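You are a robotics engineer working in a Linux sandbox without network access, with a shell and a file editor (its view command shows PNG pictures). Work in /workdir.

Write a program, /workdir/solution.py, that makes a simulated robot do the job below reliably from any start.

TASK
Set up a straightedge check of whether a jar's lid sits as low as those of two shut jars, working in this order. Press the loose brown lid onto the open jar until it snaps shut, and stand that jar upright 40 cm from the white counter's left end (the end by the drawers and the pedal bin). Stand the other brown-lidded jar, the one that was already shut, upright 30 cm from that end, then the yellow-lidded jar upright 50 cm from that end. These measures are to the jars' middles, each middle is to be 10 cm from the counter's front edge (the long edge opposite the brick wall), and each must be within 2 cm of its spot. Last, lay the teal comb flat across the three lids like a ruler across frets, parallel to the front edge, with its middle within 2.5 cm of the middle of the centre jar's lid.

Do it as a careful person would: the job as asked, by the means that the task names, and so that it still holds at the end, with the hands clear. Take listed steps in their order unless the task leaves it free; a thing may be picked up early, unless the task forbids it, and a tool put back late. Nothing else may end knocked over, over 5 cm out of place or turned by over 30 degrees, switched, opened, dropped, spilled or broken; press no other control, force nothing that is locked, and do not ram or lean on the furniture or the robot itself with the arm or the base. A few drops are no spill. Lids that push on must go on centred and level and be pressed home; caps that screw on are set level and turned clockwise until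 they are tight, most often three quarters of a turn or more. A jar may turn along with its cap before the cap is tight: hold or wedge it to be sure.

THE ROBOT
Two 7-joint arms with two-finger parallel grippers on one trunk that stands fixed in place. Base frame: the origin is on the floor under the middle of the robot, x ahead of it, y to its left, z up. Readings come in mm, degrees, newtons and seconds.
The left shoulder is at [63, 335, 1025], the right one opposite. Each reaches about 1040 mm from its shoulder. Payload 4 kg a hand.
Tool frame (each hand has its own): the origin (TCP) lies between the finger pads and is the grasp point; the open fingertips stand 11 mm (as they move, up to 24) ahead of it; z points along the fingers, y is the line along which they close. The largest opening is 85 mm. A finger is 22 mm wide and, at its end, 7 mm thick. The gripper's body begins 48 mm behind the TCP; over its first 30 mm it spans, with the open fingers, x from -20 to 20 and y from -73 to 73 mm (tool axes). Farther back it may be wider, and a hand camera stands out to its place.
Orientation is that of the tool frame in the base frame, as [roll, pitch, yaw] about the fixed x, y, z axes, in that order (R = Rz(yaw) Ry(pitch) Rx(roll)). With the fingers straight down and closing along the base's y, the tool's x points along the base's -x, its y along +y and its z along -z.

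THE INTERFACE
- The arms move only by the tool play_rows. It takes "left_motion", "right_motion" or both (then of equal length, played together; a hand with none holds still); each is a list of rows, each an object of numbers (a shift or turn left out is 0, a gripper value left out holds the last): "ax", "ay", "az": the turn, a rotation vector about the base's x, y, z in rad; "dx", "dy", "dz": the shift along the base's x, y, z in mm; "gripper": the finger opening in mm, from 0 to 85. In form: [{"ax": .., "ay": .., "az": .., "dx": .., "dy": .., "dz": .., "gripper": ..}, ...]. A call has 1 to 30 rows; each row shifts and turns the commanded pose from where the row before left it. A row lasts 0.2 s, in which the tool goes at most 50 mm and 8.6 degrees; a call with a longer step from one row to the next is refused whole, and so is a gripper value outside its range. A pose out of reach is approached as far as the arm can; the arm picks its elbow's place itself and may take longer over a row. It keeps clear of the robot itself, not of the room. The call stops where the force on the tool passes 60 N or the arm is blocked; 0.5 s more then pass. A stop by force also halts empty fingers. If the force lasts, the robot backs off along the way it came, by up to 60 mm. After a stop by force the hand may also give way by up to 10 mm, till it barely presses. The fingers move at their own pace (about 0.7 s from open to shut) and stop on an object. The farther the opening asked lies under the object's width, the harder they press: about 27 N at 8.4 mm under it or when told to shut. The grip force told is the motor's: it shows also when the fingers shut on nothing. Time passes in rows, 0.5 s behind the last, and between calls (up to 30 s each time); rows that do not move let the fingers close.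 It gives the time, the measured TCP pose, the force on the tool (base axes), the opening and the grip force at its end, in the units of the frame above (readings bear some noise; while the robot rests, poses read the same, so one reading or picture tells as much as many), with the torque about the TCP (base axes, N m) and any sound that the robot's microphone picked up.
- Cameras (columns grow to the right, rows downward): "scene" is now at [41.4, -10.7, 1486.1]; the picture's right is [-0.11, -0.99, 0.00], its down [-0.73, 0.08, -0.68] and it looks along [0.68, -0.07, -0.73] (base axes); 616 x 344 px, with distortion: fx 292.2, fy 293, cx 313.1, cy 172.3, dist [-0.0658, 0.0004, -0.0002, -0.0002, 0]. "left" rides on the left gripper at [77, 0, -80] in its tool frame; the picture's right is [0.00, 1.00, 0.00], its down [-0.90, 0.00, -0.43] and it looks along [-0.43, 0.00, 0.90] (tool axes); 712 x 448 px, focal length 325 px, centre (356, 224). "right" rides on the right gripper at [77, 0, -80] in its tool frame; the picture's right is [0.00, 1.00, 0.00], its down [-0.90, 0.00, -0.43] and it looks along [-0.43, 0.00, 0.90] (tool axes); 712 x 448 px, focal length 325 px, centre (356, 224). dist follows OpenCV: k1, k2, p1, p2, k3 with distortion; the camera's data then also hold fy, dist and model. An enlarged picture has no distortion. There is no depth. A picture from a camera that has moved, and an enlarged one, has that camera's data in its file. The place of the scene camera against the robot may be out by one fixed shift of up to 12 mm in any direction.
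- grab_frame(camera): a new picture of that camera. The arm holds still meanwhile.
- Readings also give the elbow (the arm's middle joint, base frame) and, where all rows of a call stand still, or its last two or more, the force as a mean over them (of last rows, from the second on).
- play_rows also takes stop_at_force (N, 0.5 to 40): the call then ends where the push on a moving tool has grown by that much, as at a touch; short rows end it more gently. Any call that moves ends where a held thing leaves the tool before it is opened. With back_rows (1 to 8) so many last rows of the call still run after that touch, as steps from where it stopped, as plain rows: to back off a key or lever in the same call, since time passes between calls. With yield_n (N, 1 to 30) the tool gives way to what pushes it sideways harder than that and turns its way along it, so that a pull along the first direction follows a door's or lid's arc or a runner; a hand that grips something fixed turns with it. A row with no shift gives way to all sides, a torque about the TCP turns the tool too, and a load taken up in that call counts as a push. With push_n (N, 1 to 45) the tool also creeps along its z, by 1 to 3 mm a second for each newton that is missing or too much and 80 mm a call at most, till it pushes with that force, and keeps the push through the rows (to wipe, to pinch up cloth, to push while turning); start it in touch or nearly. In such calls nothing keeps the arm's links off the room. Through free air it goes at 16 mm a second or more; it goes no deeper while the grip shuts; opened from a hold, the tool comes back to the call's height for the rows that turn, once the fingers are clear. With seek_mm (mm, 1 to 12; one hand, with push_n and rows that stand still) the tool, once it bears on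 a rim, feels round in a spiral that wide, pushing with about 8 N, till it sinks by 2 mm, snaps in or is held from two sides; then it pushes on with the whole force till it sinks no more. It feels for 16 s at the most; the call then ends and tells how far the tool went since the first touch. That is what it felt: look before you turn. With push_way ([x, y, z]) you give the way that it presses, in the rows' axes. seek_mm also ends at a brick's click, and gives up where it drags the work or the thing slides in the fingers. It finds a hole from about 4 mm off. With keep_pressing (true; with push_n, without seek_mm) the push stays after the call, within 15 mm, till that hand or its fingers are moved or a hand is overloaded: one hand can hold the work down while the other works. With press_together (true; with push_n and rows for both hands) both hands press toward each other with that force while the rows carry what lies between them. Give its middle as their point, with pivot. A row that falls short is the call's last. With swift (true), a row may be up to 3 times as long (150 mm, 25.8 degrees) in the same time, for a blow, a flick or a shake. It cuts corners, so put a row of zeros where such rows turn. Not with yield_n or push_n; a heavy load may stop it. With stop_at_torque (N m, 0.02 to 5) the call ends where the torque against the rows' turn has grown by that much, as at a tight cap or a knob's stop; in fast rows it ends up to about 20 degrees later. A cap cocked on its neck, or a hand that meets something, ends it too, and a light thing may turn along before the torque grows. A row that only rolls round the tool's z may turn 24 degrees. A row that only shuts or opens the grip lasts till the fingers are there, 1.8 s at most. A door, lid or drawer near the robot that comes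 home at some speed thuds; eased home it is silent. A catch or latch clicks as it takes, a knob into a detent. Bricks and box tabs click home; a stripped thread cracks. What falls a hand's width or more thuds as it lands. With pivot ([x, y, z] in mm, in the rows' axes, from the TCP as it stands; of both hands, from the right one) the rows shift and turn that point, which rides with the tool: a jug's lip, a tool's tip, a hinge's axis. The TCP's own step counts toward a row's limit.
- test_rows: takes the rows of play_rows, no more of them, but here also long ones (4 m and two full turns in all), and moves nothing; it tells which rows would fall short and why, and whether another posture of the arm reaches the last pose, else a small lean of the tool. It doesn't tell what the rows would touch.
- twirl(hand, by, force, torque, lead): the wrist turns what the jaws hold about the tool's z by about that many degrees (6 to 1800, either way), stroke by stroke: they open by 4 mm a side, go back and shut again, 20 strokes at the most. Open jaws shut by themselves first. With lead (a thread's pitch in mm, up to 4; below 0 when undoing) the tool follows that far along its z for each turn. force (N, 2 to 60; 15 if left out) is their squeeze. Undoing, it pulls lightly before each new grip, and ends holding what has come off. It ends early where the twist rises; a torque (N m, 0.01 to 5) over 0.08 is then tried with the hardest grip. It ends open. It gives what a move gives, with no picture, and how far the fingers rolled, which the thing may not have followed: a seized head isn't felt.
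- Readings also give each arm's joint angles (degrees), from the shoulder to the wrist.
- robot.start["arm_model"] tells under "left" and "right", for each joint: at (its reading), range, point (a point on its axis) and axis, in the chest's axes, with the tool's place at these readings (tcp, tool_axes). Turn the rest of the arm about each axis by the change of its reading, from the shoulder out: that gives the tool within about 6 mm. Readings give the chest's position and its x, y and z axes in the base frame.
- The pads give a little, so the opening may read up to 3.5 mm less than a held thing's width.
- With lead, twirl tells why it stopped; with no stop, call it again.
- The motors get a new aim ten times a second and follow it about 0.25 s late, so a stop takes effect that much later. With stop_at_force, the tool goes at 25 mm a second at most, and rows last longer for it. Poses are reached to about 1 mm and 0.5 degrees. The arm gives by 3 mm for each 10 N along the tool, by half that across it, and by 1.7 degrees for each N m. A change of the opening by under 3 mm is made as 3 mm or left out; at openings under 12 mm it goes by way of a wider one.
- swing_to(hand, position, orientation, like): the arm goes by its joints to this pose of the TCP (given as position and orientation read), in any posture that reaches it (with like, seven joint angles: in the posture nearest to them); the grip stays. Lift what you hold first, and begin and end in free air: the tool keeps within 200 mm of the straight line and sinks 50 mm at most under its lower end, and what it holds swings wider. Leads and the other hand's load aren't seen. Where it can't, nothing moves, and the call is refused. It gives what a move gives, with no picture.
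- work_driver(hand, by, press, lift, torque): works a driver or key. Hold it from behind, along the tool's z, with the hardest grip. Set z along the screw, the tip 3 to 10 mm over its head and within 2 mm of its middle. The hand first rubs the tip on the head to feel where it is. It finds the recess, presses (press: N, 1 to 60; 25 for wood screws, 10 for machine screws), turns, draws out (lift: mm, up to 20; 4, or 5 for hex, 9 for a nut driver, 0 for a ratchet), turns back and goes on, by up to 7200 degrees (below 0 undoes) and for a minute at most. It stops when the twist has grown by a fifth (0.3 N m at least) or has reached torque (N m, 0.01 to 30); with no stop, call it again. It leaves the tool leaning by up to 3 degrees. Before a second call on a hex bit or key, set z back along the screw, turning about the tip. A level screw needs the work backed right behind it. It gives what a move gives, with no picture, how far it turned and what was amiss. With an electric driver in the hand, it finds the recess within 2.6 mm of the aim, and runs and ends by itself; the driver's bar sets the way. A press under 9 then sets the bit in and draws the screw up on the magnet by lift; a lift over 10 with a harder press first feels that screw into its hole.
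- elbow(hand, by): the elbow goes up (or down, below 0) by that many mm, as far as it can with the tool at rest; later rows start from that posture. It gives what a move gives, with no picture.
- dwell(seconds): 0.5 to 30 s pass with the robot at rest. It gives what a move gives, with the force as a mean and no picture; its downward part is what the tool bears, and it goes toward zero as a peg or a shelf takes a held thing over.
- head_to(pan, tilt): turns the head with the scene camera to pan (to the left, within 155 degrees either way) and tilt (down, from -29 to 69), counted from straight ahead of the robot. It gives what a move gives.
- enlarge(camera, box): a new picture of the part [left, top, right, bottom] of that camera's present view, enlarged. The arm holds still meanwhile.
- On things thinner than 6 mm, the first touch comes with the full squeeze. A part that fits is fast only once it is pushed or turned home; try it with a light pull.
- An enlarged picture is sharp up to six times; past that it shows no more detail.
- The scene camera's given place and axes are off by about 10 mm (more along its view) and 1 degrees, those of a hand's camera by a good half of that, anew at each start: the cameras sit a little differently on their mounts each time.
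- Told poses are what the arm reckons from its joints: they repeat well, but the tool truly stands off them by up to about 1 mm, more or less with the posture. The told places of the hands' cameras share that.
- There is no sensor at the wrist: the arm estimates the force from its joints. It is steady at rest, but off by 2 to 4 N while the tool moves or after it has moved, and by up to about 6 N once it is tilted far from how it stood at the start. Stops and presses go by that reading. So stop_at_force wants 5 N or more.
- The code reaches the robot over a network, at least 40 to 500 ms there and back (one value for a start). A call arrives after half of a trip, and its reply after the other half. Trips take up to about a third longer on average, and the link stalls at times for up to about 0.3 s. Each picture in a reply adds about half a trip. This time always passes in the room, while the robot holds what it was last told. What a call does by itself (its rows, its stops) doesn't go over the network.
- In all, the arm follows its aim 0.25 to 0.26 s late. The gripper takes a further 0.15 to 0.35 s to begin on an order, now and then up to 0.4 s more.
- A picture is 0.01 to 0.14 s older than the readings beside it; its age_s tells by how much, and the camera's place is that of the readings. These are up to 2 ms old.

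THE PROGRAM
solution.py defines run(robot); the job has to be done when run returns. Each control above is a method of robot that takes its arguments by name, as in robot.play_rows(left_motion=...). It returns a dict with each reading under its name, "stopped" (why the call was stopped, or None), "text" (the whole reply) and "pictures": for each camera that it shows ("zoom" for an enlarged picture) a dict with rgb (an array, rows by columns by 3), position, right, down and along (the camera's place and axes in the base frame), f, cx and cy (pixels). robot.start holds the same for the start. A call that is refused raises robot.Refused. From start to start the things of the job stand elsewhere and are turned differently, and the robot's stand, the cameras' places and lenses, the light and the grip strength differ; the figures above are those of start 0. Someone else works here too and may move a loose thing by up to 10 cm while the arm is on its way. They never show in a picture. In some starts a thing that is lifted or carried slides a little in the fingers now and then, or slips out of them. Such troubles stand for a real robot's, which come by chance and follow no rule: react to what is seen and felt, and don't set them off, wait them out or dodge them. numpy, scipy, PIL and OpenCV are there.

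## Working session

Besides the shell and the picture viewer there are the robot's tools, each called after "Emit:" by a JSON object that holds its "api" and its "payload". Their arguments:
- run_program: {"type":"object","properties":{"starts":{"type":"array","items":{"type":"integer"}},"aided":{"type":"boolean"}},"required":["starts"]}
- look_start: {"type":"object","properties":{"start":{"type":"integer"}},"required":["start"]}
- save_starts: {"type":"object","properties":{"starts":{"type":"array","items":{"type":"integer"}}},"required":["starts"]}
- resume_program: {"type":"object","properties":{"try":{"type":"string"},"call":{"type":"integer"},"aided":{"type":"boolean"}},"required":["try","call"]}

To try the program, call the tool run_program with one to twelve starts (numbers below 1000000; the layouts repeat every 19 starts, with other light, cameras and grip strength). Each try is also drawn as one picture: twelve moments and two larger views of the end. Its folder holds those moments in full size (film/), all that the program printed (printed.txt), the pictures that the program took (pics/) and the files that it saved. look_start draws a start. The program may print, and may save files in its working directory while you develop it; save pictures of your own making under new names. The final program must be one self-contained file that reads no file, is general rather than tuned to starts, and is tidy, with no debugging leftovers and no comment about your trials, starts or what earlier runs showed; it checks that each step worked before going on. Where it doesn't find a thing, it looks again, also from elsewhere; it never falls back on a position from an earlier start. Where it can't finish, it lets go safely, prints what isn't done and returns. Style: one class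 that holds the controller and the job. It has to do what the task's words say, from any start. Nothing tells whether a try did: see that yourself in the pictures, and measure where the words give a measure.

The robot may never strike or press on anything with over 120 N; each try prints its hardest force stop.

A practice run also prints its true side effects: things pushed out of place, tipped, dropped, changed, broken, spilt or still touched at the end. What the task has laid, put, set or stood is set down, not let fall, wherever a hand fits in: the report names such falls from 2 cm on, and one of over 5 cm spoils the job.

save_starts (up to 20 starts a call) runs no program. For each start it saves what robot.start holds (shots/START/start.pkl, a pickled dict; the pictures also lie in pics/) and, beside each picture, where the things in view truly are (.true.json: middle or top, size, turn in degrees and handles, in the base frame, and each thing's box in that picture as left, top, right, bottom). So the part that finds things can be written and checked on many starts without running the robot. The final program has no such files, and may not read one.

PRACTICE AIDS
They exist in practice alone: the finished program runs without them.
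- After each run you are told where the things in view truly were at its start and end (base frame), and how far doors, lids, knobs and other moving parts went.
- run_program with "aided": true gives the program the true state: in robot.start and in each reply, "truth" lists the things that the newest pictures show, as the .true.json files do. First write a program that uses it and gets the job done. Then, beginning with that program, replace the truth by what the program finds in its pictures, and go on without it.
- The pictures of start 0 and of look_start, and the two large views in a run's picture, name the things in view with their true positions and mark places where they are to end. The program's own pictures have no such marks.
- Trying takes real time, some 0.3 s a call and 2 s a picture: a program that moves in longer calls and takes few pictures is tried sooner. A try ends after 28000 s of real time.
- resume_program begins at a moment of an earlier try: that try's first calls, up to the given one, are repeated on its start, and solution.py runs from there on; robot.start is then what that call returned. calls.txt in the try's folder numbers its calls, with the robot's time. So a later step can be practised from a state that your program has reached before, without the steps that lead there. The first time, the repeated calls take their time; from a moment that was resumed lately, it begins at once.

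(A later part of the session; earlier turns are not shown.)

```bash
cd /workdir; cat parts/b_vision.py
```

```text
# ---------------------------------------------------------------- pictures

def make_view(picture):
    """A picture without distortion or colour cast, with its camera and its colour classes."""
    rgb, fy = picture["rgb"], picture.get("fy", picture["f"])
    if "dist" in picture:
        lens = np.array([[picture["f"], 0, picture["cx"]], [0, fy, picture["cy"]], [0, 0, 1]])
        rgb = cv2.undistort(rgb, lens, np.array(picture["dist"], float))
    sharp = rgb.astype(np.float32) + 2
    soft = cv2.GaussianBlur(sharp, (0, 0), 1.0)
    pixels = soft[::3, ::3].reshape(-1, 3)
    pixels = pixels[pixels[:, 2] >= np.percentile(pixels[:, 2], 70)]
    white = (np.median(pixels / pixels[:, 1:2], axis=0) * np.median(pixels[:, 1])).astype(np.float32)
    sharp, soft = sharp / white, soft / white
    light = soft[..., 1]
    red, warm = np.log(soft[..., 0] / light), np.log(light / soft[..., 2])
    axes = Rotation.from_matrix(np.column_stack([picture[k] for k in ("right", "down", "along")])).as_matrix()
    return SimpleNamespace(
        origin=np.array(picture["position"], float), axes=axes, focal=np.array([picture["f"], fy]),
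        centre=np.array([picture["cx"], picture["cy"]]), sharp=sharp, light=light,
        seen=rgb.max(axis=2) > 0,
        brown=(red > 0.11) & (warm > 0) & (warm < 0.3 + red) & (light < 0.85) & (light > 0.08),
        yellow=(warm > 0.45) & (warm >= 0.3 + red) & (red > -0.05) & (light > 0.25),
        teal=(red < -0.2) & (warm < 0.03 - 0.25 * red) & (light > 0.12),
        butter=np.clip(warm / 0.13, 0, 1) * (warm < 0.3) * (abs(red - 0.05) < 0.07) * (light > 0.2),
        pale=(abs(red) < 0.1) & (abs(warm) < 0.17) & (light > 0.42),
        plain=(abs(red) < 0.06) & (abs(warm) < 0.09) & (light > 0.42))


def remount(view, mount):
    """Corrects the camera's place and axes by a shift and a rotation vector in its own frame."""
    view.origin = view.origin + view.axes @ mount[:3]
    view.axes = view.axes @ Rotation.from_rotvec(mount[3:]).as_matrix()


def project(view, points):
    local = (points - view.origin) @ view.axes
    return view.centre + view.focal * local[..., :2] / np.maximum(local[..., 2:], 1e-3)


def rays_through(view, pixels):
    flat = (np.asarray(pixels, float) - view.centre) / view.focal
    return unit(np.column_stack([flat, np.ones(len(flat))]) @ view.axes.T)


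def onto_plane(view, rays, point, normal=UP):
    return view.origin + rays * (((point - view.origin) @ normal) / (rays @ normal))[..., None]


def at_level(view, point, z):
    """Slides a point along its line of sight to a height."""
    return onto_plane(view, point - view.origin, z * UP)


def sample(view, layer, points):
    """A layer of the picture at a two-dimensional array of points; 0 outside the picture."""
    pixels = np.clip(project(view, points), -1e4, 1e4).astype(np.float32)
    return cv2.remap(layer.astype(np.float32), pixels[..., 0], pixels[..., 1], cv2.INTER_LINEAR)


def level_grid(middle, z, half, step):
    line = np.arange(-half, half + step / 2, step)
    x, y = np.meshgrid(middle[0] + line, middle[1] + line, indexing="ij")
    return np.dstack([x, y, np.full_like(x, z)])


def annulus(inner, outer, step):
    line = np.arange(-np.ceil(outer / step), np.ceil(outer / step) + 1) * step
    radius = np.hypot(*np.meshgrid(line, line))
    kernel = np.clip((outer - radius) / step + 0.5, 0, 1) * np.clip((radius - inner) / step + 0.5, 0, 1)
    return (kernel / kernel.sum()).astype(np.float32)


def share(layer, seen, kernel):
    """Under the kernel at each place: the layer's mean over what is seen, and how much is seen."""
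    shown = cv2.filter2D(seen, -1, kernel, borderType=cv2.BORDER_CONSTANT)
    return cv2.filter2D(layer * seen, -1, kernel, borderType=cv2.BORDER_CONSTANT) / np.maximum(shown, 0.05), shown


def peaks(score, grid, least, spacing):
    """The best places of a score map, as (score, point)."""
    found, score = [], score.copy()
    while len(found) < 5 and score.max() > least:
        best = score.max()
        distance = apart(grid, grid[np.unravel_index(score.argmax(), score.shape)])
        weight = np.maximum(score - 0.93 * best, 0) * (distance < 8)
        found.append((float(best), np.tensordot(weight, grid, 2) / weight.sum()))
        score[distance < spacing] = 0
    return found


def fit_label(view, top, facing, colour):
    """A lid's top and normal from the outline of its round label, and the share of that outline that fits."""
    radius, middle, normal, tilt = LABEL_RADIUS[colour], top - LABEL_DEPTH * facing, facing, np.zeros(2)
    fine = view.sharp[..., 2] - (colour == "yellow") * view.sharp[..., 0]
    coarse = fine ** 3 if colour == "brown" else fine
    spokes, axes = np.array([way(a) for a in range(0, 360, 5)]), tipping(facing)
    for layer, span, blur in ((coarse, 10, 12), (coarse, 5, 8), (fine, 2.5, 3)):
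        radii = radius + np.arange(-span, span, 0.1)
        points = middle + (spokes @ tipping(normal).T)[:, None] * radii[:, None]
        fall = -gaussian_filter1d(sample(view, layer, points), blur, axis=1, order=1, mode="nearest")
        edge, steepness = fall.argmax(axis=1), fall.max(axis=1)
        good = (sample(view, view.seen & ~view.teal, points).min(axis=1) > 0.9) & (edge > 2) & (edge < len(radii) - 3)
        if good.any():
            good &= steepness > 0.15 * np.percentile(steepness[good], 75)
        if good.sum() < 20:
            return top, facing, 0.0
        rays = unit(points[np.arange(len(spokes)), edge][good] - view.origin)
        stiffness = 1.5 if good.mean() > 0.8 and span < 10 else 30

        def misfit(x):
            hits = onto_plane(view, rays, x[:3], axes @ np.r_[x[3:], 1])
            return np.r_[np.linalg.norm(hits - x[:3], axis=1) - radius, x[3:] * stiffness]

        fit = least_squares(misfit, np.r_[middle, tilt], loss="soft_l1", f_scale=0.3,
                            x_scale=[1, 1, 3, 0.05, 0.05], max_nfev=40)
        middle, tilt = fit.x[:3], fit.x[3:]
        normal = axes @ unit(np.r_[tilt, 1])
    return middle + LABEL_DEPTH * normal, normal, np.sum(abs(fit.fun[:-2]) < 0.5) / len(spokes)


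def find_lids(view, middle, half, heights, facing=UP):
    """Lids that face about this way, as coloured rings round a pale label. They are exact if the label shows well."""
    candidates, step, axes = [], 2.0, tipping(facing)
    for z in heights:
        grid = at_height(middle[:3], z) + level_grid((0, 0), 0, half + 50, step) @ axes.T
        seen = sample(view, view.seen & ~view.teal, grid)
        label = share(sample(view, view.pale, grid), seen, annulus(-5, 19, step))
        label = np.where(label[1] > 0.25, label[0], 0.6)
        for colour, inner in (("brown", 24), ("yellow", 26)):
            layer = sample(view, getattr(view, colour), grid)
            ring, shown = share(layer, seen, annulus(inner, 35, step))
            within, _ = share(layer, seen, annulus(-5, 21, step))
            around, _ = share(layer, seen, annulus(40, 48, step))
            score = (ring - 0.5 * within - 0.6 * around) * np.clip(label / 0.5, 0, 1) * (shown > 0.5)
            candidates += [(value, top, colour) for value, top in peaks(score, grid, 0.45, 50)]
    lids, ring = [], np.array([[30 * way(a) for a in range(0, 360, 10)]]) @ axes.T
    for value, top, colour in sorted(candidates, key=lambda c: -c[0]):
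        if all(apart(at_level(view, lid.top, top[2]), top) > 40 for lid in lids):
            label, normal, fitting = fit_label(view, top, facing, colour)
            if fitting > 0.8 and normal @ facing > 0.9:
                lids.append(SimpleNamespace(kind=colour, top=label, normal=normal, yaw=0.0, exact=True))
            elif (fitting > 0.35 or value > 0.6) and sample(view, view.seen, top + ring).mean() > 0.65:
                top = label if fitting > 0.35 else top
                lids.append(SimpleNamespace(kind=colour, top=top, normal=facing, yaw=0.0, exact=False))
    return lids


def find_leaning_lid(view, jar_top, counter):
    """The loose lid where it leans on the side of a jar."""
    for tilt, side in product((55, 40, 68), range(0, 360, 30)):
        facing = np.cos(np.radians(tilt)) * UP + np.sin(np.radians(tilt)) * way(side)
        for lid in find_lids(view, jar_top + 50 * way(side), 20, [counter + 35], facing):
            if lid.exact and lid.kind == "brown" and 20 < lid.top[2] - counter < 44:
                return [lid]
    return []


def fit_rim(view, top):
    """The middle of the open jar's rim near this point, and how plainly its round edge shows."""
    step = 0.3
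    grid = level_grid(top, top[2], 54, step)
    seen = cv2.erode(sample(view, view.seen & ~view.brown, grid), np.ones((9, 9)))
    light = np.log(np.maximum(sample(view, view.sharp.mean(axis=2), grid), 0.1))
    width = max(0.3, 0.6 * np.linalg.norm(top - view.origin) / view.focal[0]) / step
    rise = np.gradient(cv2.GaussianBlur(light, (0, 0), width))
    slope = (rise[0] + 1j * rise[1]) * width
    edges = slope ** 2 / (abs(slope) ** 2 + 0.012 ** 2)
    best = (0.0, top)
    for radius in JAR_RADIUS + np.array([-0.5, 0, 0.5]):
        ring = annulus(radius - 0.3, radius + 0.3, step)
        line = np.arange(len(ring)) - len(ring) // 2
        across = ring * np.exp(2j * np.arctan2(line[None], line[:, None]))
        shown = share(seen, seen, ring)[1]
        score = sum(cv2.filter2D(part(edges) * seen, -1, part(across), borderType=cv2.BORDER_CONSTANT)
                    for part in (np.real, np.imag)) / np.maximum(shown, 0.75)
        best = max([best] + peaks(score * (apart(grid, top) < 20), grid, 0.05, 100), key=lambda c: c[0])
    return best


def find_open_jar(view, middle, half, counter):
    """What looks like the open jar, a disc of body butter inside a rim; the best likeness first."""
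    step = 2.0
    grid = level_grid(middle, counter + RIM_HEIGHT - 12, half + 50, step)
    seen, butter = sample(view, view.seen, grid), sample(view, view.butter, grid)
    disc, shown = share(butter, seen, annulus(-5, 22, step))
    around, _ = share(butter, seen, annulus(38, 46, step))
    jars = []
    for fullness, point in peaks((disc - around) * (shown > 0.9), grid, 0.55, 50):
        plainness, top = fit_rim(view, at_level(view, point, counter + RIM_HEIGHT))
        if plainness > 0.45:
            jars.append(SimpleNamespace(kind="open", top=top, normal=UP, yaw=0.0, exact=True,
                                        likeness=fullness * plainness))
    return sorted(jars, key=lambda jar: -jar.likeness)


def find_comb(view, middle, half, heights):
    """The comb as a teal oblong of known size, lying flat at one of these heights or else aslant."""
    size = int(5 * view.focal[0] / max(view.origin[2] - max(heights), 60)) | 1
    teal = cv2.morphologyEx((view.teal & view.seen).astype(np.uint8), cv2.MORPH_OPEN, np.ones((2, 2)))
    teal = cv2.morphologyEx(teal, cv2.MORPH_CLOSE, np.ones((size, size)))
    outlines = cv2.findContours(teal, cv2.RETR_EXTERNAL, cv2.CHAIN_APPROX_NONE)[0]
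    clear = cv2.erode(view.seen.astype(np.uint8), np.ones((7, 7)), borderValue=0)
    near = cv2.dilate(teal, np.ones((2 * size + 1, 2 * size + 1)))
    for outline in sorted(outlines, key=cv2.contourArea, reverse=True)[:3]:
        hull = cv2.polylines(np.zeros_like(teal), [cv2.convexHull(outline)], True, 1)
        pixels = np.argwhere(hull & clear & near)[:, ::-1]
        if len(pixels) >= 60:
            comb = fit_comb(view, rays_through(view, pixels[::len(pixels) // 200 | 1]), heights)
            if comb and apart(comb.top, middle) < half:
                return [comb]
    return []


def fit_comb(view, rays, heights):
    """Fits the comb's oblong to the rays along its outline. It is exact if its length or its height is known."""
    def frame(x):
        return Rotation.from_euler("xyz", [x[5], x[4], x[2]], degrees=True).as_matrix()

    def local(x):
        top = np.r_[x[:2], x[3]]
        return (onto_plane(view, rays, top, frame(x)[:, 2]) - top) @ frame(x)

    def misfit(x):
        points = abs(local(x))
        return np.maximum(points[:, 0] - COMB_LENGTH / 2, points[:, 1] - COMB_WIDTH / 2 + 0.5)

    def badness(x):
        return np.mean(np.minimum(abs(misfit(x)), 5))

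    def ends_shown(x):
        points = local(x)
        points = points[abs(points[:, 1]) < 0.3 * COMB_WIDTH, 0]
        return sum(np.sum(abs(points - end * COMB_LENGTH / 2) < 3.5) >= 2 for end in (-1, 1))

    fits = []
    for z in heights:
        hits = onto_plane(view, rays, (z - 1) * UP)
        corners = cv2.boxPoints(cv2.minAreaRect(hits[:, :2].astype(np.float32))).astype(float)
        side = max(corners[1] - corners[0], corners[2] - corners[1], key=np.linalg.norm)
        if not 70 < np.linalg.norm(side) < 1.6 * COMB_LENGTH:
            continue
        for end in (-1, 1):
            start = corners.mean(axis=0) + end * (COMB_LENGTH * unit(side) - side) / 2
            fit = least_squares(lambda x: misfit(np.r_[x, z - 1, 0, 0]),
                                [*start, np.degrees(np.arctan2(side[1], side[0]))], loss="soft_l1", max_nfev=25)
            fits.append(np.r_[fit.x, z - 1, 0, 0])
    if not fits:
        return None
    best = min(fits, key=badness)
    if len(heights) > 1 and badness(best) > 1.3:
        starts = [np.r_[best[:3], np.mean(heights), pitch, 0] for pitch in (-20, 0, 20)]
        free = min((least_squares(lambda x: np.r_[misfit(x), x[5] / 3], start, loss="soft_l1", max_nfev=40).x
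                    for start in starts), key=badness)
        if badness(free) < 0.6 * badness(best) and min(heights) < free[3] < max(heights) and ends_shown(free) == 2:
            best = free
    if badness(best) > 2.2:
        return None
    return SimpleNamespace(kind="comb", top=np.r_[best[:2], best[3] + 1], normal=frame(best)[:, 2],
                           yaw=wrap(best[2], 180), exact=ends_shown(best) >= min(len(heights), 2))


def counter_edges(view, middle, half, z):
    """Points where the plain counter top ends in a step, with their outward normals."""
    step = 2.0
    grid = level_grid(middle, z, half, step)
    seen = cv2.erode(sample(view, view.seen, grid), np.ones((7, 7))) > 0.99
    plain = cv2.blur(sample(view, view.plain, grid), (3, 3))
    blue = cv2.GaussianBlur(np.log(np.maximum(sample(view, view.sharp[..., 2], grid), 0.05)), (0, 0), 1.0)
    fall = -np.dstack(np.gradient(blue))
    steep = np.linalg.norm(fall, axis=2)
    cells = np.argwhere(seen & (steep > 0.025))
    normals = unit(fall[cells[:, 0], cells[:, 1]])

    def beside(layer, by):
        return map_coordinates(layer, (cells + by * normals).T, order=1, mode="nearest")

    keep = (beside(steep, 0) >= np.maximum(beside(steep, 1), beside(steep, -1))) & (beside(plain, -4) > 0.6)
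    keep &= (beside(plain, -9) > 0.6) & (beside(blue, -6) > beside(blue, 6) + 0.08)
    return grid[cells[keep, 0], cells[keep, 1]], np.column_stack([normals[keep], np.zeros(keep.sum())])


def fit_corner(points, normals, yaws, near=None):
    """The corner of the front edge and the left end, and the front edge's yaw; None if they don't show."""
    def line(inward, allowed):
        offsets = points @ inward
        allowed = allowed & (normals @ inward < -0.94)
        if near is not None:
            allowed &= abs(offsets - near @ inward) < 75
        if not allowed.any():
            return 0.0, allowed
        bins = np.arange(offsets[allowed].min() - 6, offsets[allowed].max() + 8, 2)
        offset = bins[gaussian_filter1d(np.histogram(offsets[allowed], bins)[0].astype(float), 1).argmax()] + 1
        return offset, allowed & (abs(offsets - offset) < 4)

    best = None
    for yaw in yaws:
        depth, front = line(way(yaw + 90), points @ way(yaw + 90) > 0)
        behind = points @ way(yaw + 90) - depth
        length, end = line(way(yaw), (behind > 0) & (behind < 500))
        if front.sum() >= 80 and end.sum() >= 30 and (best is None or 2 * front.sum() + end.sum() > best[0]):
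            best = (2 * front.sum() + end.sum(), [yaw, length, depth], points[front], points[end])
    if best is None:
        return None
    _, start, front, end = best
    yaw, length, depth = least_squares(lambda x: np.r_[front @ way(x[0] + 90) - x[2], end @ way(x[0]) - x[1]],
                                       start, loss="soft_l1").x
    return length * way(yaw) + depth * way(yaw + 90), yaw


def fit_mount(views, counter):
    """A hand camera's offset on its mount and the counter's height, from lids seen in several views.

    Gives None where the views don't agree or too few of them show a lid.
    """
    marks, sights = [], []
    for number, view in enumerate(views):
        for lid in find_lids(view, *sight_area(view, counter), (counter + LID_HEIGHT, counter + SHUT_HEIGHT)):
            if lid.exact:
                rise = min((LID_HEIGHT, SHUT_HEIGHT), key=lambda h: abs(counter + h - lid.top[2]))
                top = at_level(view, lid.top, counter + rise)
                same = [i for i, (point, _) in enumerate(marks) if np.linalg.norm(point - top) < 30]
                if not same:
                    marks.append((top, rise))
                sights.append((number, same[0] if same else len(marks) - 1, (lid.top - view.origin) @ view.axes))
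    if not sights:
        return None
    numbers, which, local = (np.array(column) for column in zip(*sights))
    origins, axes = (np.array([getattr(views[n], key) for n in numbers]) for key in ("origin", "axes"))

    def misses(x):
        points = np.column_stack([x[7:].reshape(-1, 2), [x[6] + rise for _, rise in marks]])
        expected = np.einsum("ni,nij->nj", points[which] - origins, axes) - x[:3]
        miss = expected @ Rotation.from_rotvec(x[3:6]).as_matrix() - local
        far = np.sum(miss * unit(local), axis=1)
        return miss - far[:, None] * unit(local), far

    def misfit(x):
        across, far = misses(x)
        distance = np.linalg.norm(local, axis=1)
        return np.r_[(across / (0.4 + 0.002 * distance[:, None])).ravel(), far / (1e-4 * distance ** 2),
                     x[:3] / 6, x[3:6] / 0.012, (x[6] - counter) / 3]

    start = np.r_[np.zeros(6), counter, np.ravel([point[:2] for point, _ in marks])]
    x = least_squares(misfit, start, loss="soft_l1", x_scale="jac").x
    good = np.linalg.norm(misses(x)[0], axis=1) < 2.5
    return (x[:6], x[6]) if np.bincount(which[good], minlength=1).max() >= 4 else None


def sight_area(view, counter):
    """The middle and half width of the part of the counter that a hand camera shows."""
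    return onto_plane(view, view.axes[:, 2], counter * UP), min(1.1 * (view.origin[2] - counter), 340)
```

```bash
cd /workdir; sed -n 1,400p parts/c_job.py
```

```text
# ---------------------------------------------------------------- the controller and the job

class StraightedgeCheck:
    """Drives the robot through the job, choosing each step from what the cameras last showed."""

    def __init__(self, robot):
        self.robot, self.reading = robot, robot.start
        self.aim = {}
        for hand in SHOULDER:
            self.aim[hand] = self.measured(hand, bearing(hand, self.reading[hand + "_position"]))
        self.mount = {hand: np.zeros(6) for hand in SHOULDER}
        self.hand, self.held, self.snapped, self.depth_scale = "left", None, False, 1.0
        self.counter, self.corner, self.yaw = USUAL_COUNTER_HEIGHT, None, None
        self.things, self.open_place = {}, None
        self.map = level_grid((550, 0), 0, 600, 4.0)
        self.clutter = np.zeros(self.map.shape[:2], bool)
        self.room = np.full(self.clutter.shape, 100.0)

    # ------------------------------------------------------------ the job

    def run(self):
        try:
            self.survey()
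            for _ in range(30):
                if not self.next_step():
                    print("Done: the lid is shut, the three jars stand in their row and the comb lies across them.")
                    break
            else:
                raise RuntimeError("the steps kept failing")
        except (RuntimeError, self.robot.Refused) as trouble:
            print(f"Stopped: {trouble}. Not done: {', '.join(self.left_to_do()) or 'the last check'}.")
        self.withdraw()

    def left_to_do(self):
        if len(self.things) < 4:
            return ["the whole job"]
        steps = ["shutting the open jar"] if "lid" in self.things else []
        steps += [f"standing the {name}" for name in SPOTS if not self.stands(name)]
        return steps + ([] if self.comb_lies() else ["laying the comb"])

    def next_step(self):
        """Does the first thing that is still to do and looks at the result. False when nothing is left."""
        if "lid" in self.things and slant(self.things["lid"].normal) > 12:
            print("Laying the lid flat.")
            self.put("lid", self.free_place("lid"))
            return True
        if "lid" in self.things:
            print("Shutting the open jar.")
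            self.shut_jar()
            return True
        for name in SPOTS:
            if not self.stands(name):
                blocker = self.blocker(name, self.spot(name))
                print(f"Setting the {blocker} aside." if blocker else f"Standing the {name}.")
                self.put(blocker or name, self.free_place(blocker) if blocker else self.spot(name))
                return True
        if not self.comb_lies():
            print("Laying the comb.")
            self.put("comb", self.things["centre jar"].top + COMB_HEIGHT * UP)
            return True
        for name in set(SPOTS) - self.find("comb"):
            self.find(name)
        return bool(self.left_to_do())

    def stands(self, name):
        jar = self.things[name]
        return (jar.kind != "open" and apart(jar.top, self.spot(name)) < 8
                and abs(jar.top[2] - self.counter - SHUT_HEIGHT) < 3)

    def comb_lies(self):
        comb, lid = self.things["comb"], self.things["centre jar"].top
        return (apart(comb.top, lid) < 10 and abs(wrap(comb.yaw - self.yaw, 180)) < 4
                and abs(comb.top[2] - self.counter - SHUT_HEIGHT - COMB_HEIGHT) < 6 and slant(comb.normal) < 6)

    def under_comb(self, jar):
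        comb = self.things["comb"]
        return comb.top[2] > self.counter + 15 and apart(footprint(comb), jar.top).min() < LID_RADIUS + 15

    def blocker(self, name, goal):
        """What lies on this jar or where it is to go, if anything does."""
        jar = self.things[name]
        if self.under_comb(jar):
            return "comb"
        outline = footprint(jar, at_height(goal, self.counter))
        return next((other for other, thing in self.things.items()
                     if other != name and gap_to(thing, outline).min() < 4), None)

    def put(self, name, top):
        """Takes a thing, sets it down level with the middle of its top at this point, and looks at it."""
        plan = self.take(name, top)
        if plan and self.carry(plan):
            self.set_down()
        self.release()
        self.find(name)

    def shut_jar(self):
        """Puts the loose lid on the open jar. Once it has snapped home, the two count as the centre jar."""
        lid, jar = self.things["lid"], self.things["centre jar"]
        plan, self.snapped = self.take("lid", at_height(jar.top, self.counter + SHUT_HEIGHT)), False
        if plan and not self.seat_lid(plan) and self.holding():
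            self.lay_lid_back(plan)
        self.release()
        self.find("lid")
        if lid.top[2] < self.counter + RIM_HEIGHT - 5:
            self.find("centre jar")
            return
        if not self.snapped and slant(lid.normal) < 3.5:
            self.press_with_fingertips(lid)
            self.find("lid")
        if self.snapped or abs(lid.top[2] - self.counter - SHUT_HEIGHT) < 1:
            self.open_place = lid.top
            self.things["centre jar"] = self.things.pop("lid")

    def seat_lid(self, plan):
        for _ in range(4):
            if not self.sight_jar(plan):
                break
            if self.press_lid_on(plan):
                return True
        return False

    def sight_jar(self, plan):
        """With the lid in hand, measures the open jar's rim from straight above. False if it isn't to be had."""
        jar, over = self.things["centre jar"], self.counter + SHUT_HEIGHT + LID_HEIGHT + 8
        for _ in range(4):
            seat = at_height(jar.top, self.counter + SHUT_HEIGHT)
            cost, heading = min((self.placing_cost(self.hand, "lid", seat, plan.heading + turn, plan.lean)
                                 + 0.15 * abs(turn), plan.heading + turn) for turn in range(-90, 91, 15))
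            if cost == np.inf or not self.holding():
                break
            plan.heading = heading
            self.raise_held(over)
            self.move(self.placing_pose(at_height(seat, over) - SIGHTING_GAP * way(heading), heading), speed=120)
            view = self.check_held()
            found = self.sightings(view, "open", jar.top, 110) if view else []
            if not found:
                break
            shift, jar.top = apart(found[0].top, jar.top), found[0].top
            if shift < 10:
                return True
        return False

    def press_lid_on(self, plan):
        """Hooks the held lid over one side of the rim, which centres the two, rolls it level and presses it home.

        Gives False, without having pressed, if the lid did not sink into its seat.
        """
        seat = at_height(self.things["centre jar"].top, self.counter + SHUT_HEIGHT)
        self.move(self.placing_pose(seat + (LID_HEIGHT + 8) * UP, plan.heading), speed=100)
        if self.check_held() is None:
            return False
        level, onward = self.placing_pose(seat, plan.heading), way(bearing(self.hand, seat))
        edge, tilt = seat - JAR_RADIUS * onward - LID_HEIGHT * UP, tipping(unit(UP - 0.23 * onward))
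        tilted = pose_of(edge + tilt @ (level[:3] - edge), tilt @ axes_of(level), level[3])
        self.move(shifted(tilted, 11 * UP - 7 * onward), speed=40)
        for pose, ahead, above, speed in ((tilted, -7, 1.5, 12), (tilted, 4, 1.5, 10), (level, 7, 2.5, 4)):
            if self.move(shifted(pose, ahead * onward + above * UP), speed=speed, guard=12) or not self.holding():
                return self.snapped
        if self.held.top[2] - seat[2] > 4:
            return self.snapped
        if self.move(shifted(level, 6.5 * onward - 8 * UP), speed=8, guard=7) and self.holding():
            self.press()
            return True
        return self.snapped

    def press(self):
        """Presses down from touch, harder and harder, till the lid has snapped home or the force is ample."""
        touch = self.aim[self.hand]
        rest = self.reading[self.hand + "_ft_force"][2]
        for depth in range(6, 31, 3):
            stop = self.move(shifted(touch, -depth * UP), speed=15)
            force = self.reading[self.hand + "_ft_force"][2] - rest
            if stop or force > (14 if self.snapped else 30):
                break
        self.move(at_height(touch, self.measured(self.hand)[2]), speed=40)

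    def press_with_fingertips(self, lid):
        self.hand, pose = self.poke_pose(lid, lid.top)
        self.travel(at_height(pose, self.safe_height()), opening=0)
        if self.move(shifted(pose, -5 * UP), speed=20, guard=7):
            self.press()
        self.rise()

    def lay_lid_back(self, plan):
        place = plan.source if plan.source[2] < self.counter + 2 * LID_HEIGHT else self.free_place("lid")
        self.raise_held(plan.route[0][2])
        self.move(self.placing_pose(at_height(place, plan.route[0][2]), plan.pick[3]), speed=120)
        self.set_down()

    # ------------------------------------------------------------ taking, carrying and setting down

    def take(self, name, goal):
        """Grips a thing, wherever it now is, and lifts it a little. Gives the plan for carrying it, or None."""
        thing = self.things[name]
        for _ in range(5):
            if name in SPOTS and self.blocker(name, goal):
                return None
            plan = self.plan(name, goal)
            if plan is None:
                self.drag_free(name)
                continue
            self.hand, planned = plan.hand, self.layout()
            self.travel(at_height(plan.pick, self.safe_height()), opening=self.opening_for(thing))
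            view = self.picture(self.hand)
            if name not in self.update(view) and not self.resight(view, thing, 12):
                self.find(name)
            elif np.linalg.norm(self.layout() - planned, axis=1).max() < 10:
                if self.lower_around(name, plan) and self.grip(name):
                    self.move(shifted(self.aim[self.hand], LIFT * UP), speed=50)
                    if self.check_held() is not None:
                        return plan
                self.release()
                self.find(name)
        return None

    def layout(self):
        """A row of numbers for each thing, which changes by 10 where it shifts 10 mm or tilts 10 degrees."""
        return np.array([np.r_[thing.top, np.degrees(thing.normal)] for thing in self.things.values()])

    def lower_around(self, name, plan):
        """Brings the open fingers down round a thing and checks that it is still between them."""
        thing, flat = self.things[name], name in THICKNESS
        heading = plan.pick[3] + (wrap(thing.yaw - plan.pick[3], 180) if name == "comb" else 0)
        pose = self.grip_pose(name, thing.top, thing.normal, heading, plan.lean, plan.along)
        growth = (tip_depth(self.width(thing)) - tip_depth(self.opening_for(thing))) * -axes_of(pose)[2, 2]
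        on_counter = flat and thing.top[2] < self.counter + THICKNESS[name] + 2
        self.move(at_height(pose, self.safe_height()))
        if self.move(shifted(pose, (-growth - 5 if on_counter else -2 if flat else 0) * UP), speed=25, guard=6):
            felt = shifted(self.aim[self.hand], (growth + (0.7 if name == "lid" else -0.9)) * UP)
            if felt[2] - pose[2] > (4 if flat else 0):
                self.mark_obstacle(felt, self.opening_for(thing))
                return False
            self.move(felt, speed=30)
        return slant(thing.normal) > 6 or self.resight(self.picture(self.hand), thing, 5.5)

    def grip(self, name):
        """Shuts the fingers on a thing, which centres it between them."""
        thing = self.things[name]
        self.play([{"gripper": self.width(thing) - 12}])
        self.held = thing
        self.note_hold()
        thing.hold[0, 1] = 0
        self.follow_hand()
        return self.holding()

    def holding(self):
        return (self.held is not None and self.reading[self.hand + "_grasp_force"] > 5
                and abs(self.reading[self.hand + "_grip_width"] - self.width(self.held)) < 6)

    def note_hold(self):
        """Records how the held thing sits in the hand."""
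        pose = self.measured(self.hand)
        direction = tipping(self.held.normal) @ way(self.held.yaw)
        self.held.hold = np.array([self.held.top - pose[:3], self.held.normal, direction]) @ axes_of(pose)

    def follow_hand(self):
        pose = self.measured(self.hand)
        offset, self.held.normal, direction = self.held.hold @ axes_of(pose).T
        self.held.top, self.held.yaw = pose[:3] + offset, np.degrees(np.arctan2(direction[1], direction[0]))

    def check_held(self):
        """Measures anew how the thing sits in the hand. Gives the view, or None if the thing is lost."""
        if not self.holding():
            return None
        thing, view = self.held, self.picture(self.hand)
        for found in self.sightings(view, thing.kind, thing.top, 50, thing.normal):
            if found.exact and np.linalg.norm(found.top - thing.top) < 30:
                thing.top, thing.yaw = view.origin + self.depth_scale * (found.top - view.origin), found.yaw
                if np.linalg.norm(found.normal - thing.normal) > 0.04:
                    thing.normal = found.normal
                self.note_hold()
                break
        return view

    def placing_pose(self, top, heading):
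        """The pose that has the held thing level at this point: near this heading, the comb along the edge."""
        pose = self.measured(self.hand)
        offset, normal, direction = self.held.hold
        axes = axes_of(pose)
        axes = tipping(axes @ normal).T @ axes
        turn = heading - pose_of(pose[:3], axes, pose[3])[3]
        if self.held.kind == "comb":
            direction = axes @ direction
            turn += wrap(self.yaw - turn - np.degrees(np.arctan2(direction[1], direction[0])), 180)
        axes = Rotation.from_euler("z", turn, degrees=True).as_matrix() @ axes
        return pose_of(top - axes @ offset, axes, heading)

    def raise_held(self, z):
        self.move(shifted(self.aim[self.hand], max(z - self.held.top[2], 0) * UP), speed=80)

    def carry(self, plan):
        """Carries the held thing along its route, checking the hold on the way. False if it is lost."""
        self.raise_held(plan.route[0][2])
        for point, heading in zip(plan.route[1:], plan.headings[1:]):
            if not self.holding() or self.move(self.placing_pose(point, heading), speed=110):
                return False
            if self.check_held() is None or self.held.top[2] < point[2] - 10:
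                return False
        self.move(self.placing_pose(plan.route[-1], plan.heading), speed=50)
        self.move(self.placing_pose(plan.goal + 9 * UP, plan.heading), speed=25, guard=6)
        return self.holding()

    def set_down(self):
        """Lowers the held thing till it bears, and lets go."""
        if self.holding():
            pose = self.aim[self.hand]
            near = max(pose[2] - 30, self.counter + 5)
            if not self.move(at_height(pose, near), speed=10, guard=6):
                self.move(at_height(pose, self.counter + 5), speed=25, guard=6)
        self.let_go()

    def let_go(self):
        thing, self.held = self.held, None
        self.play([{"gripper": self.opening_for(thing)}])

    def release(self):
        """Ends any hold safely and raises the hand clear of the things."""
        if self.held is not None:
            self.set_down()
        self.rise()

    def drag_free(self, name):
        """Slides a flat thing that the fingers don't fit round into the open, by a press on its top."""
        thing = self.things[name]
        if name not in THICKNESS:
            raise RuntimeError(f"no hand can get round the {name}")
        others = [t for other, t in self.things.items() if other != name]
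        outline = footprint(thing) * [1, 1, 0] + self.counter * UP

        def freedom(shift):
            gaps = [min(gap_to(t, outline + part * shift).min() for t in others) for part in (0, 0.2, 0.6, 1)]
            blocked = min(gaps) < min(gaps[0], 2) - 0.5 or self.edge_gap(outline + shift).min() < 10
            return min(gaps[-1], 60) + min(self.room_at(outline + shift).min(), 25) - 0.2 * apart(shift, UP) - (
                1000 * blocked)

        shift = max((length * way(a) for length in (30, 50, 70) for a in range(0, 360, 15)), key=freedom)
        self.hand, pose = self.poke_pose(thing, thing.top + 8 * unit(shift), shift)
        self.travel(at_height(pose, self.safe_height()), opening=0)
        if self.move(shifted(pose, -6 * UP), speed=20, guard=6):
            pressing = shifted(self.aim[self.hand], -2.5 * UP)
            self.move(pressing, speed=20)
            self.move(shifted(pressing, shift), speed=30)
        self.rise()
        self.find(name)

    # ------------------------------------------------------------ planning

    @staticmethod
    def width(thing):
        return COMB_WIDTH if thing.kind == "comb" else 2 * LID_RADIUS

    def opening_for(self, thing):
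        return min(self.width(thing) + 13, WIDE_OPEN)

    def safe_height(self):
        return self.counter + SHUT_HEIGHT + 52

    def grip_pose(self, name, top, normal, heading, lean, along=0):
        """The pose that grips a jar by its lid, or a flat thing with the fingertips at its underside."""
        axes = tipping(normal) @ axes_of((0, 0, 0, heading, lean, 0))
        if name not in THICKNESS:
            return pose_of(top - 3 * normal, axes, heading)
        bearing_length = min(2 * PAD_HALF_WIDTH, THICKNESS[name] / max(np.tan(np.radians(lean)), 1e-3))
        low_corner = (top - THICKNESS[name] * normal
                      + (along - bearing_length / 2) * tipping(normal) @ way(heading))
        return pose_of(low_corner - axes @ [-PAD_HALF_WIDTH, 0, tip_depth(self.width(self.things[name]))],
                       axes, heading)

    def pose_cost(self, hand, pose, opening, others):
        """How awkward a pose is; infinite if it is out of reach or the hand would hit something."""
        span = max(stretch(hand, pose), stretch(hand, at_height(pose, self.safe_height())))
        if span > ARM_SPAN:
            return np.inf
        points = pose[:3] + hand_points(opening) @ axes_of(pose).T
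        gap = min((gap_to(thing, points).min() for thing in others), default=np.inf)
        low = points[points[:, 2] < self.counter + 22]
        room = self.room_at(low).min() if len(low) else np.inf
        return (np.inf if gap < 1 else 3 * max(0, 14 - gap) + 3 * max(0, 10 - room) + 0.2 * max(0, span - 690)
                + 0.04 * abs(pose[3] - bearing(hand, pose)))

    def placing_cost(self, hand, name, goal, heading, lean):
        """How awkward it is to set a thing down like this. The lid is to stay over the counter on its way."""
        others = [t for other, t in self.things.items() if name not in (other, "comb") and apart(t.top, goal) > 10]
        pose = self.grip_pose(name, goal, UP, heading, lean)
        overhang = max(0, 55 - self.edge_gap(goal - SIGHTING_GAP * way(heading))) if name == "lid" else 0
        return self.pose_cost(hand, pose, self.opening_for(self.things[name]), others) + 2 * overhang

    def plan(self, name, goal):
        """The hand, the lean and the headings for taking a thing to a goal; None if none will do."""
        thing, opening = self.things[name], self.opening_for(self.things[name])
        others = [t for other, t in self.things.items() if other != name]
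        if thing.top[2] > self.counter + 15 and name in THICKNESS:
            others = [t for t in others if apart(footprint(thing), t.top).min() > LID_RADIUS]
        route = self.route(name, goal)
        step, alongs = (180, (0, -25, 25)) if name == "comb" else (15, (0,))
        options = []
        for hand, lean in product(SHOULDER, range(0, 56, 4)):
            picks, puts = [], []
            for turn in range(-180, 181, step):
```

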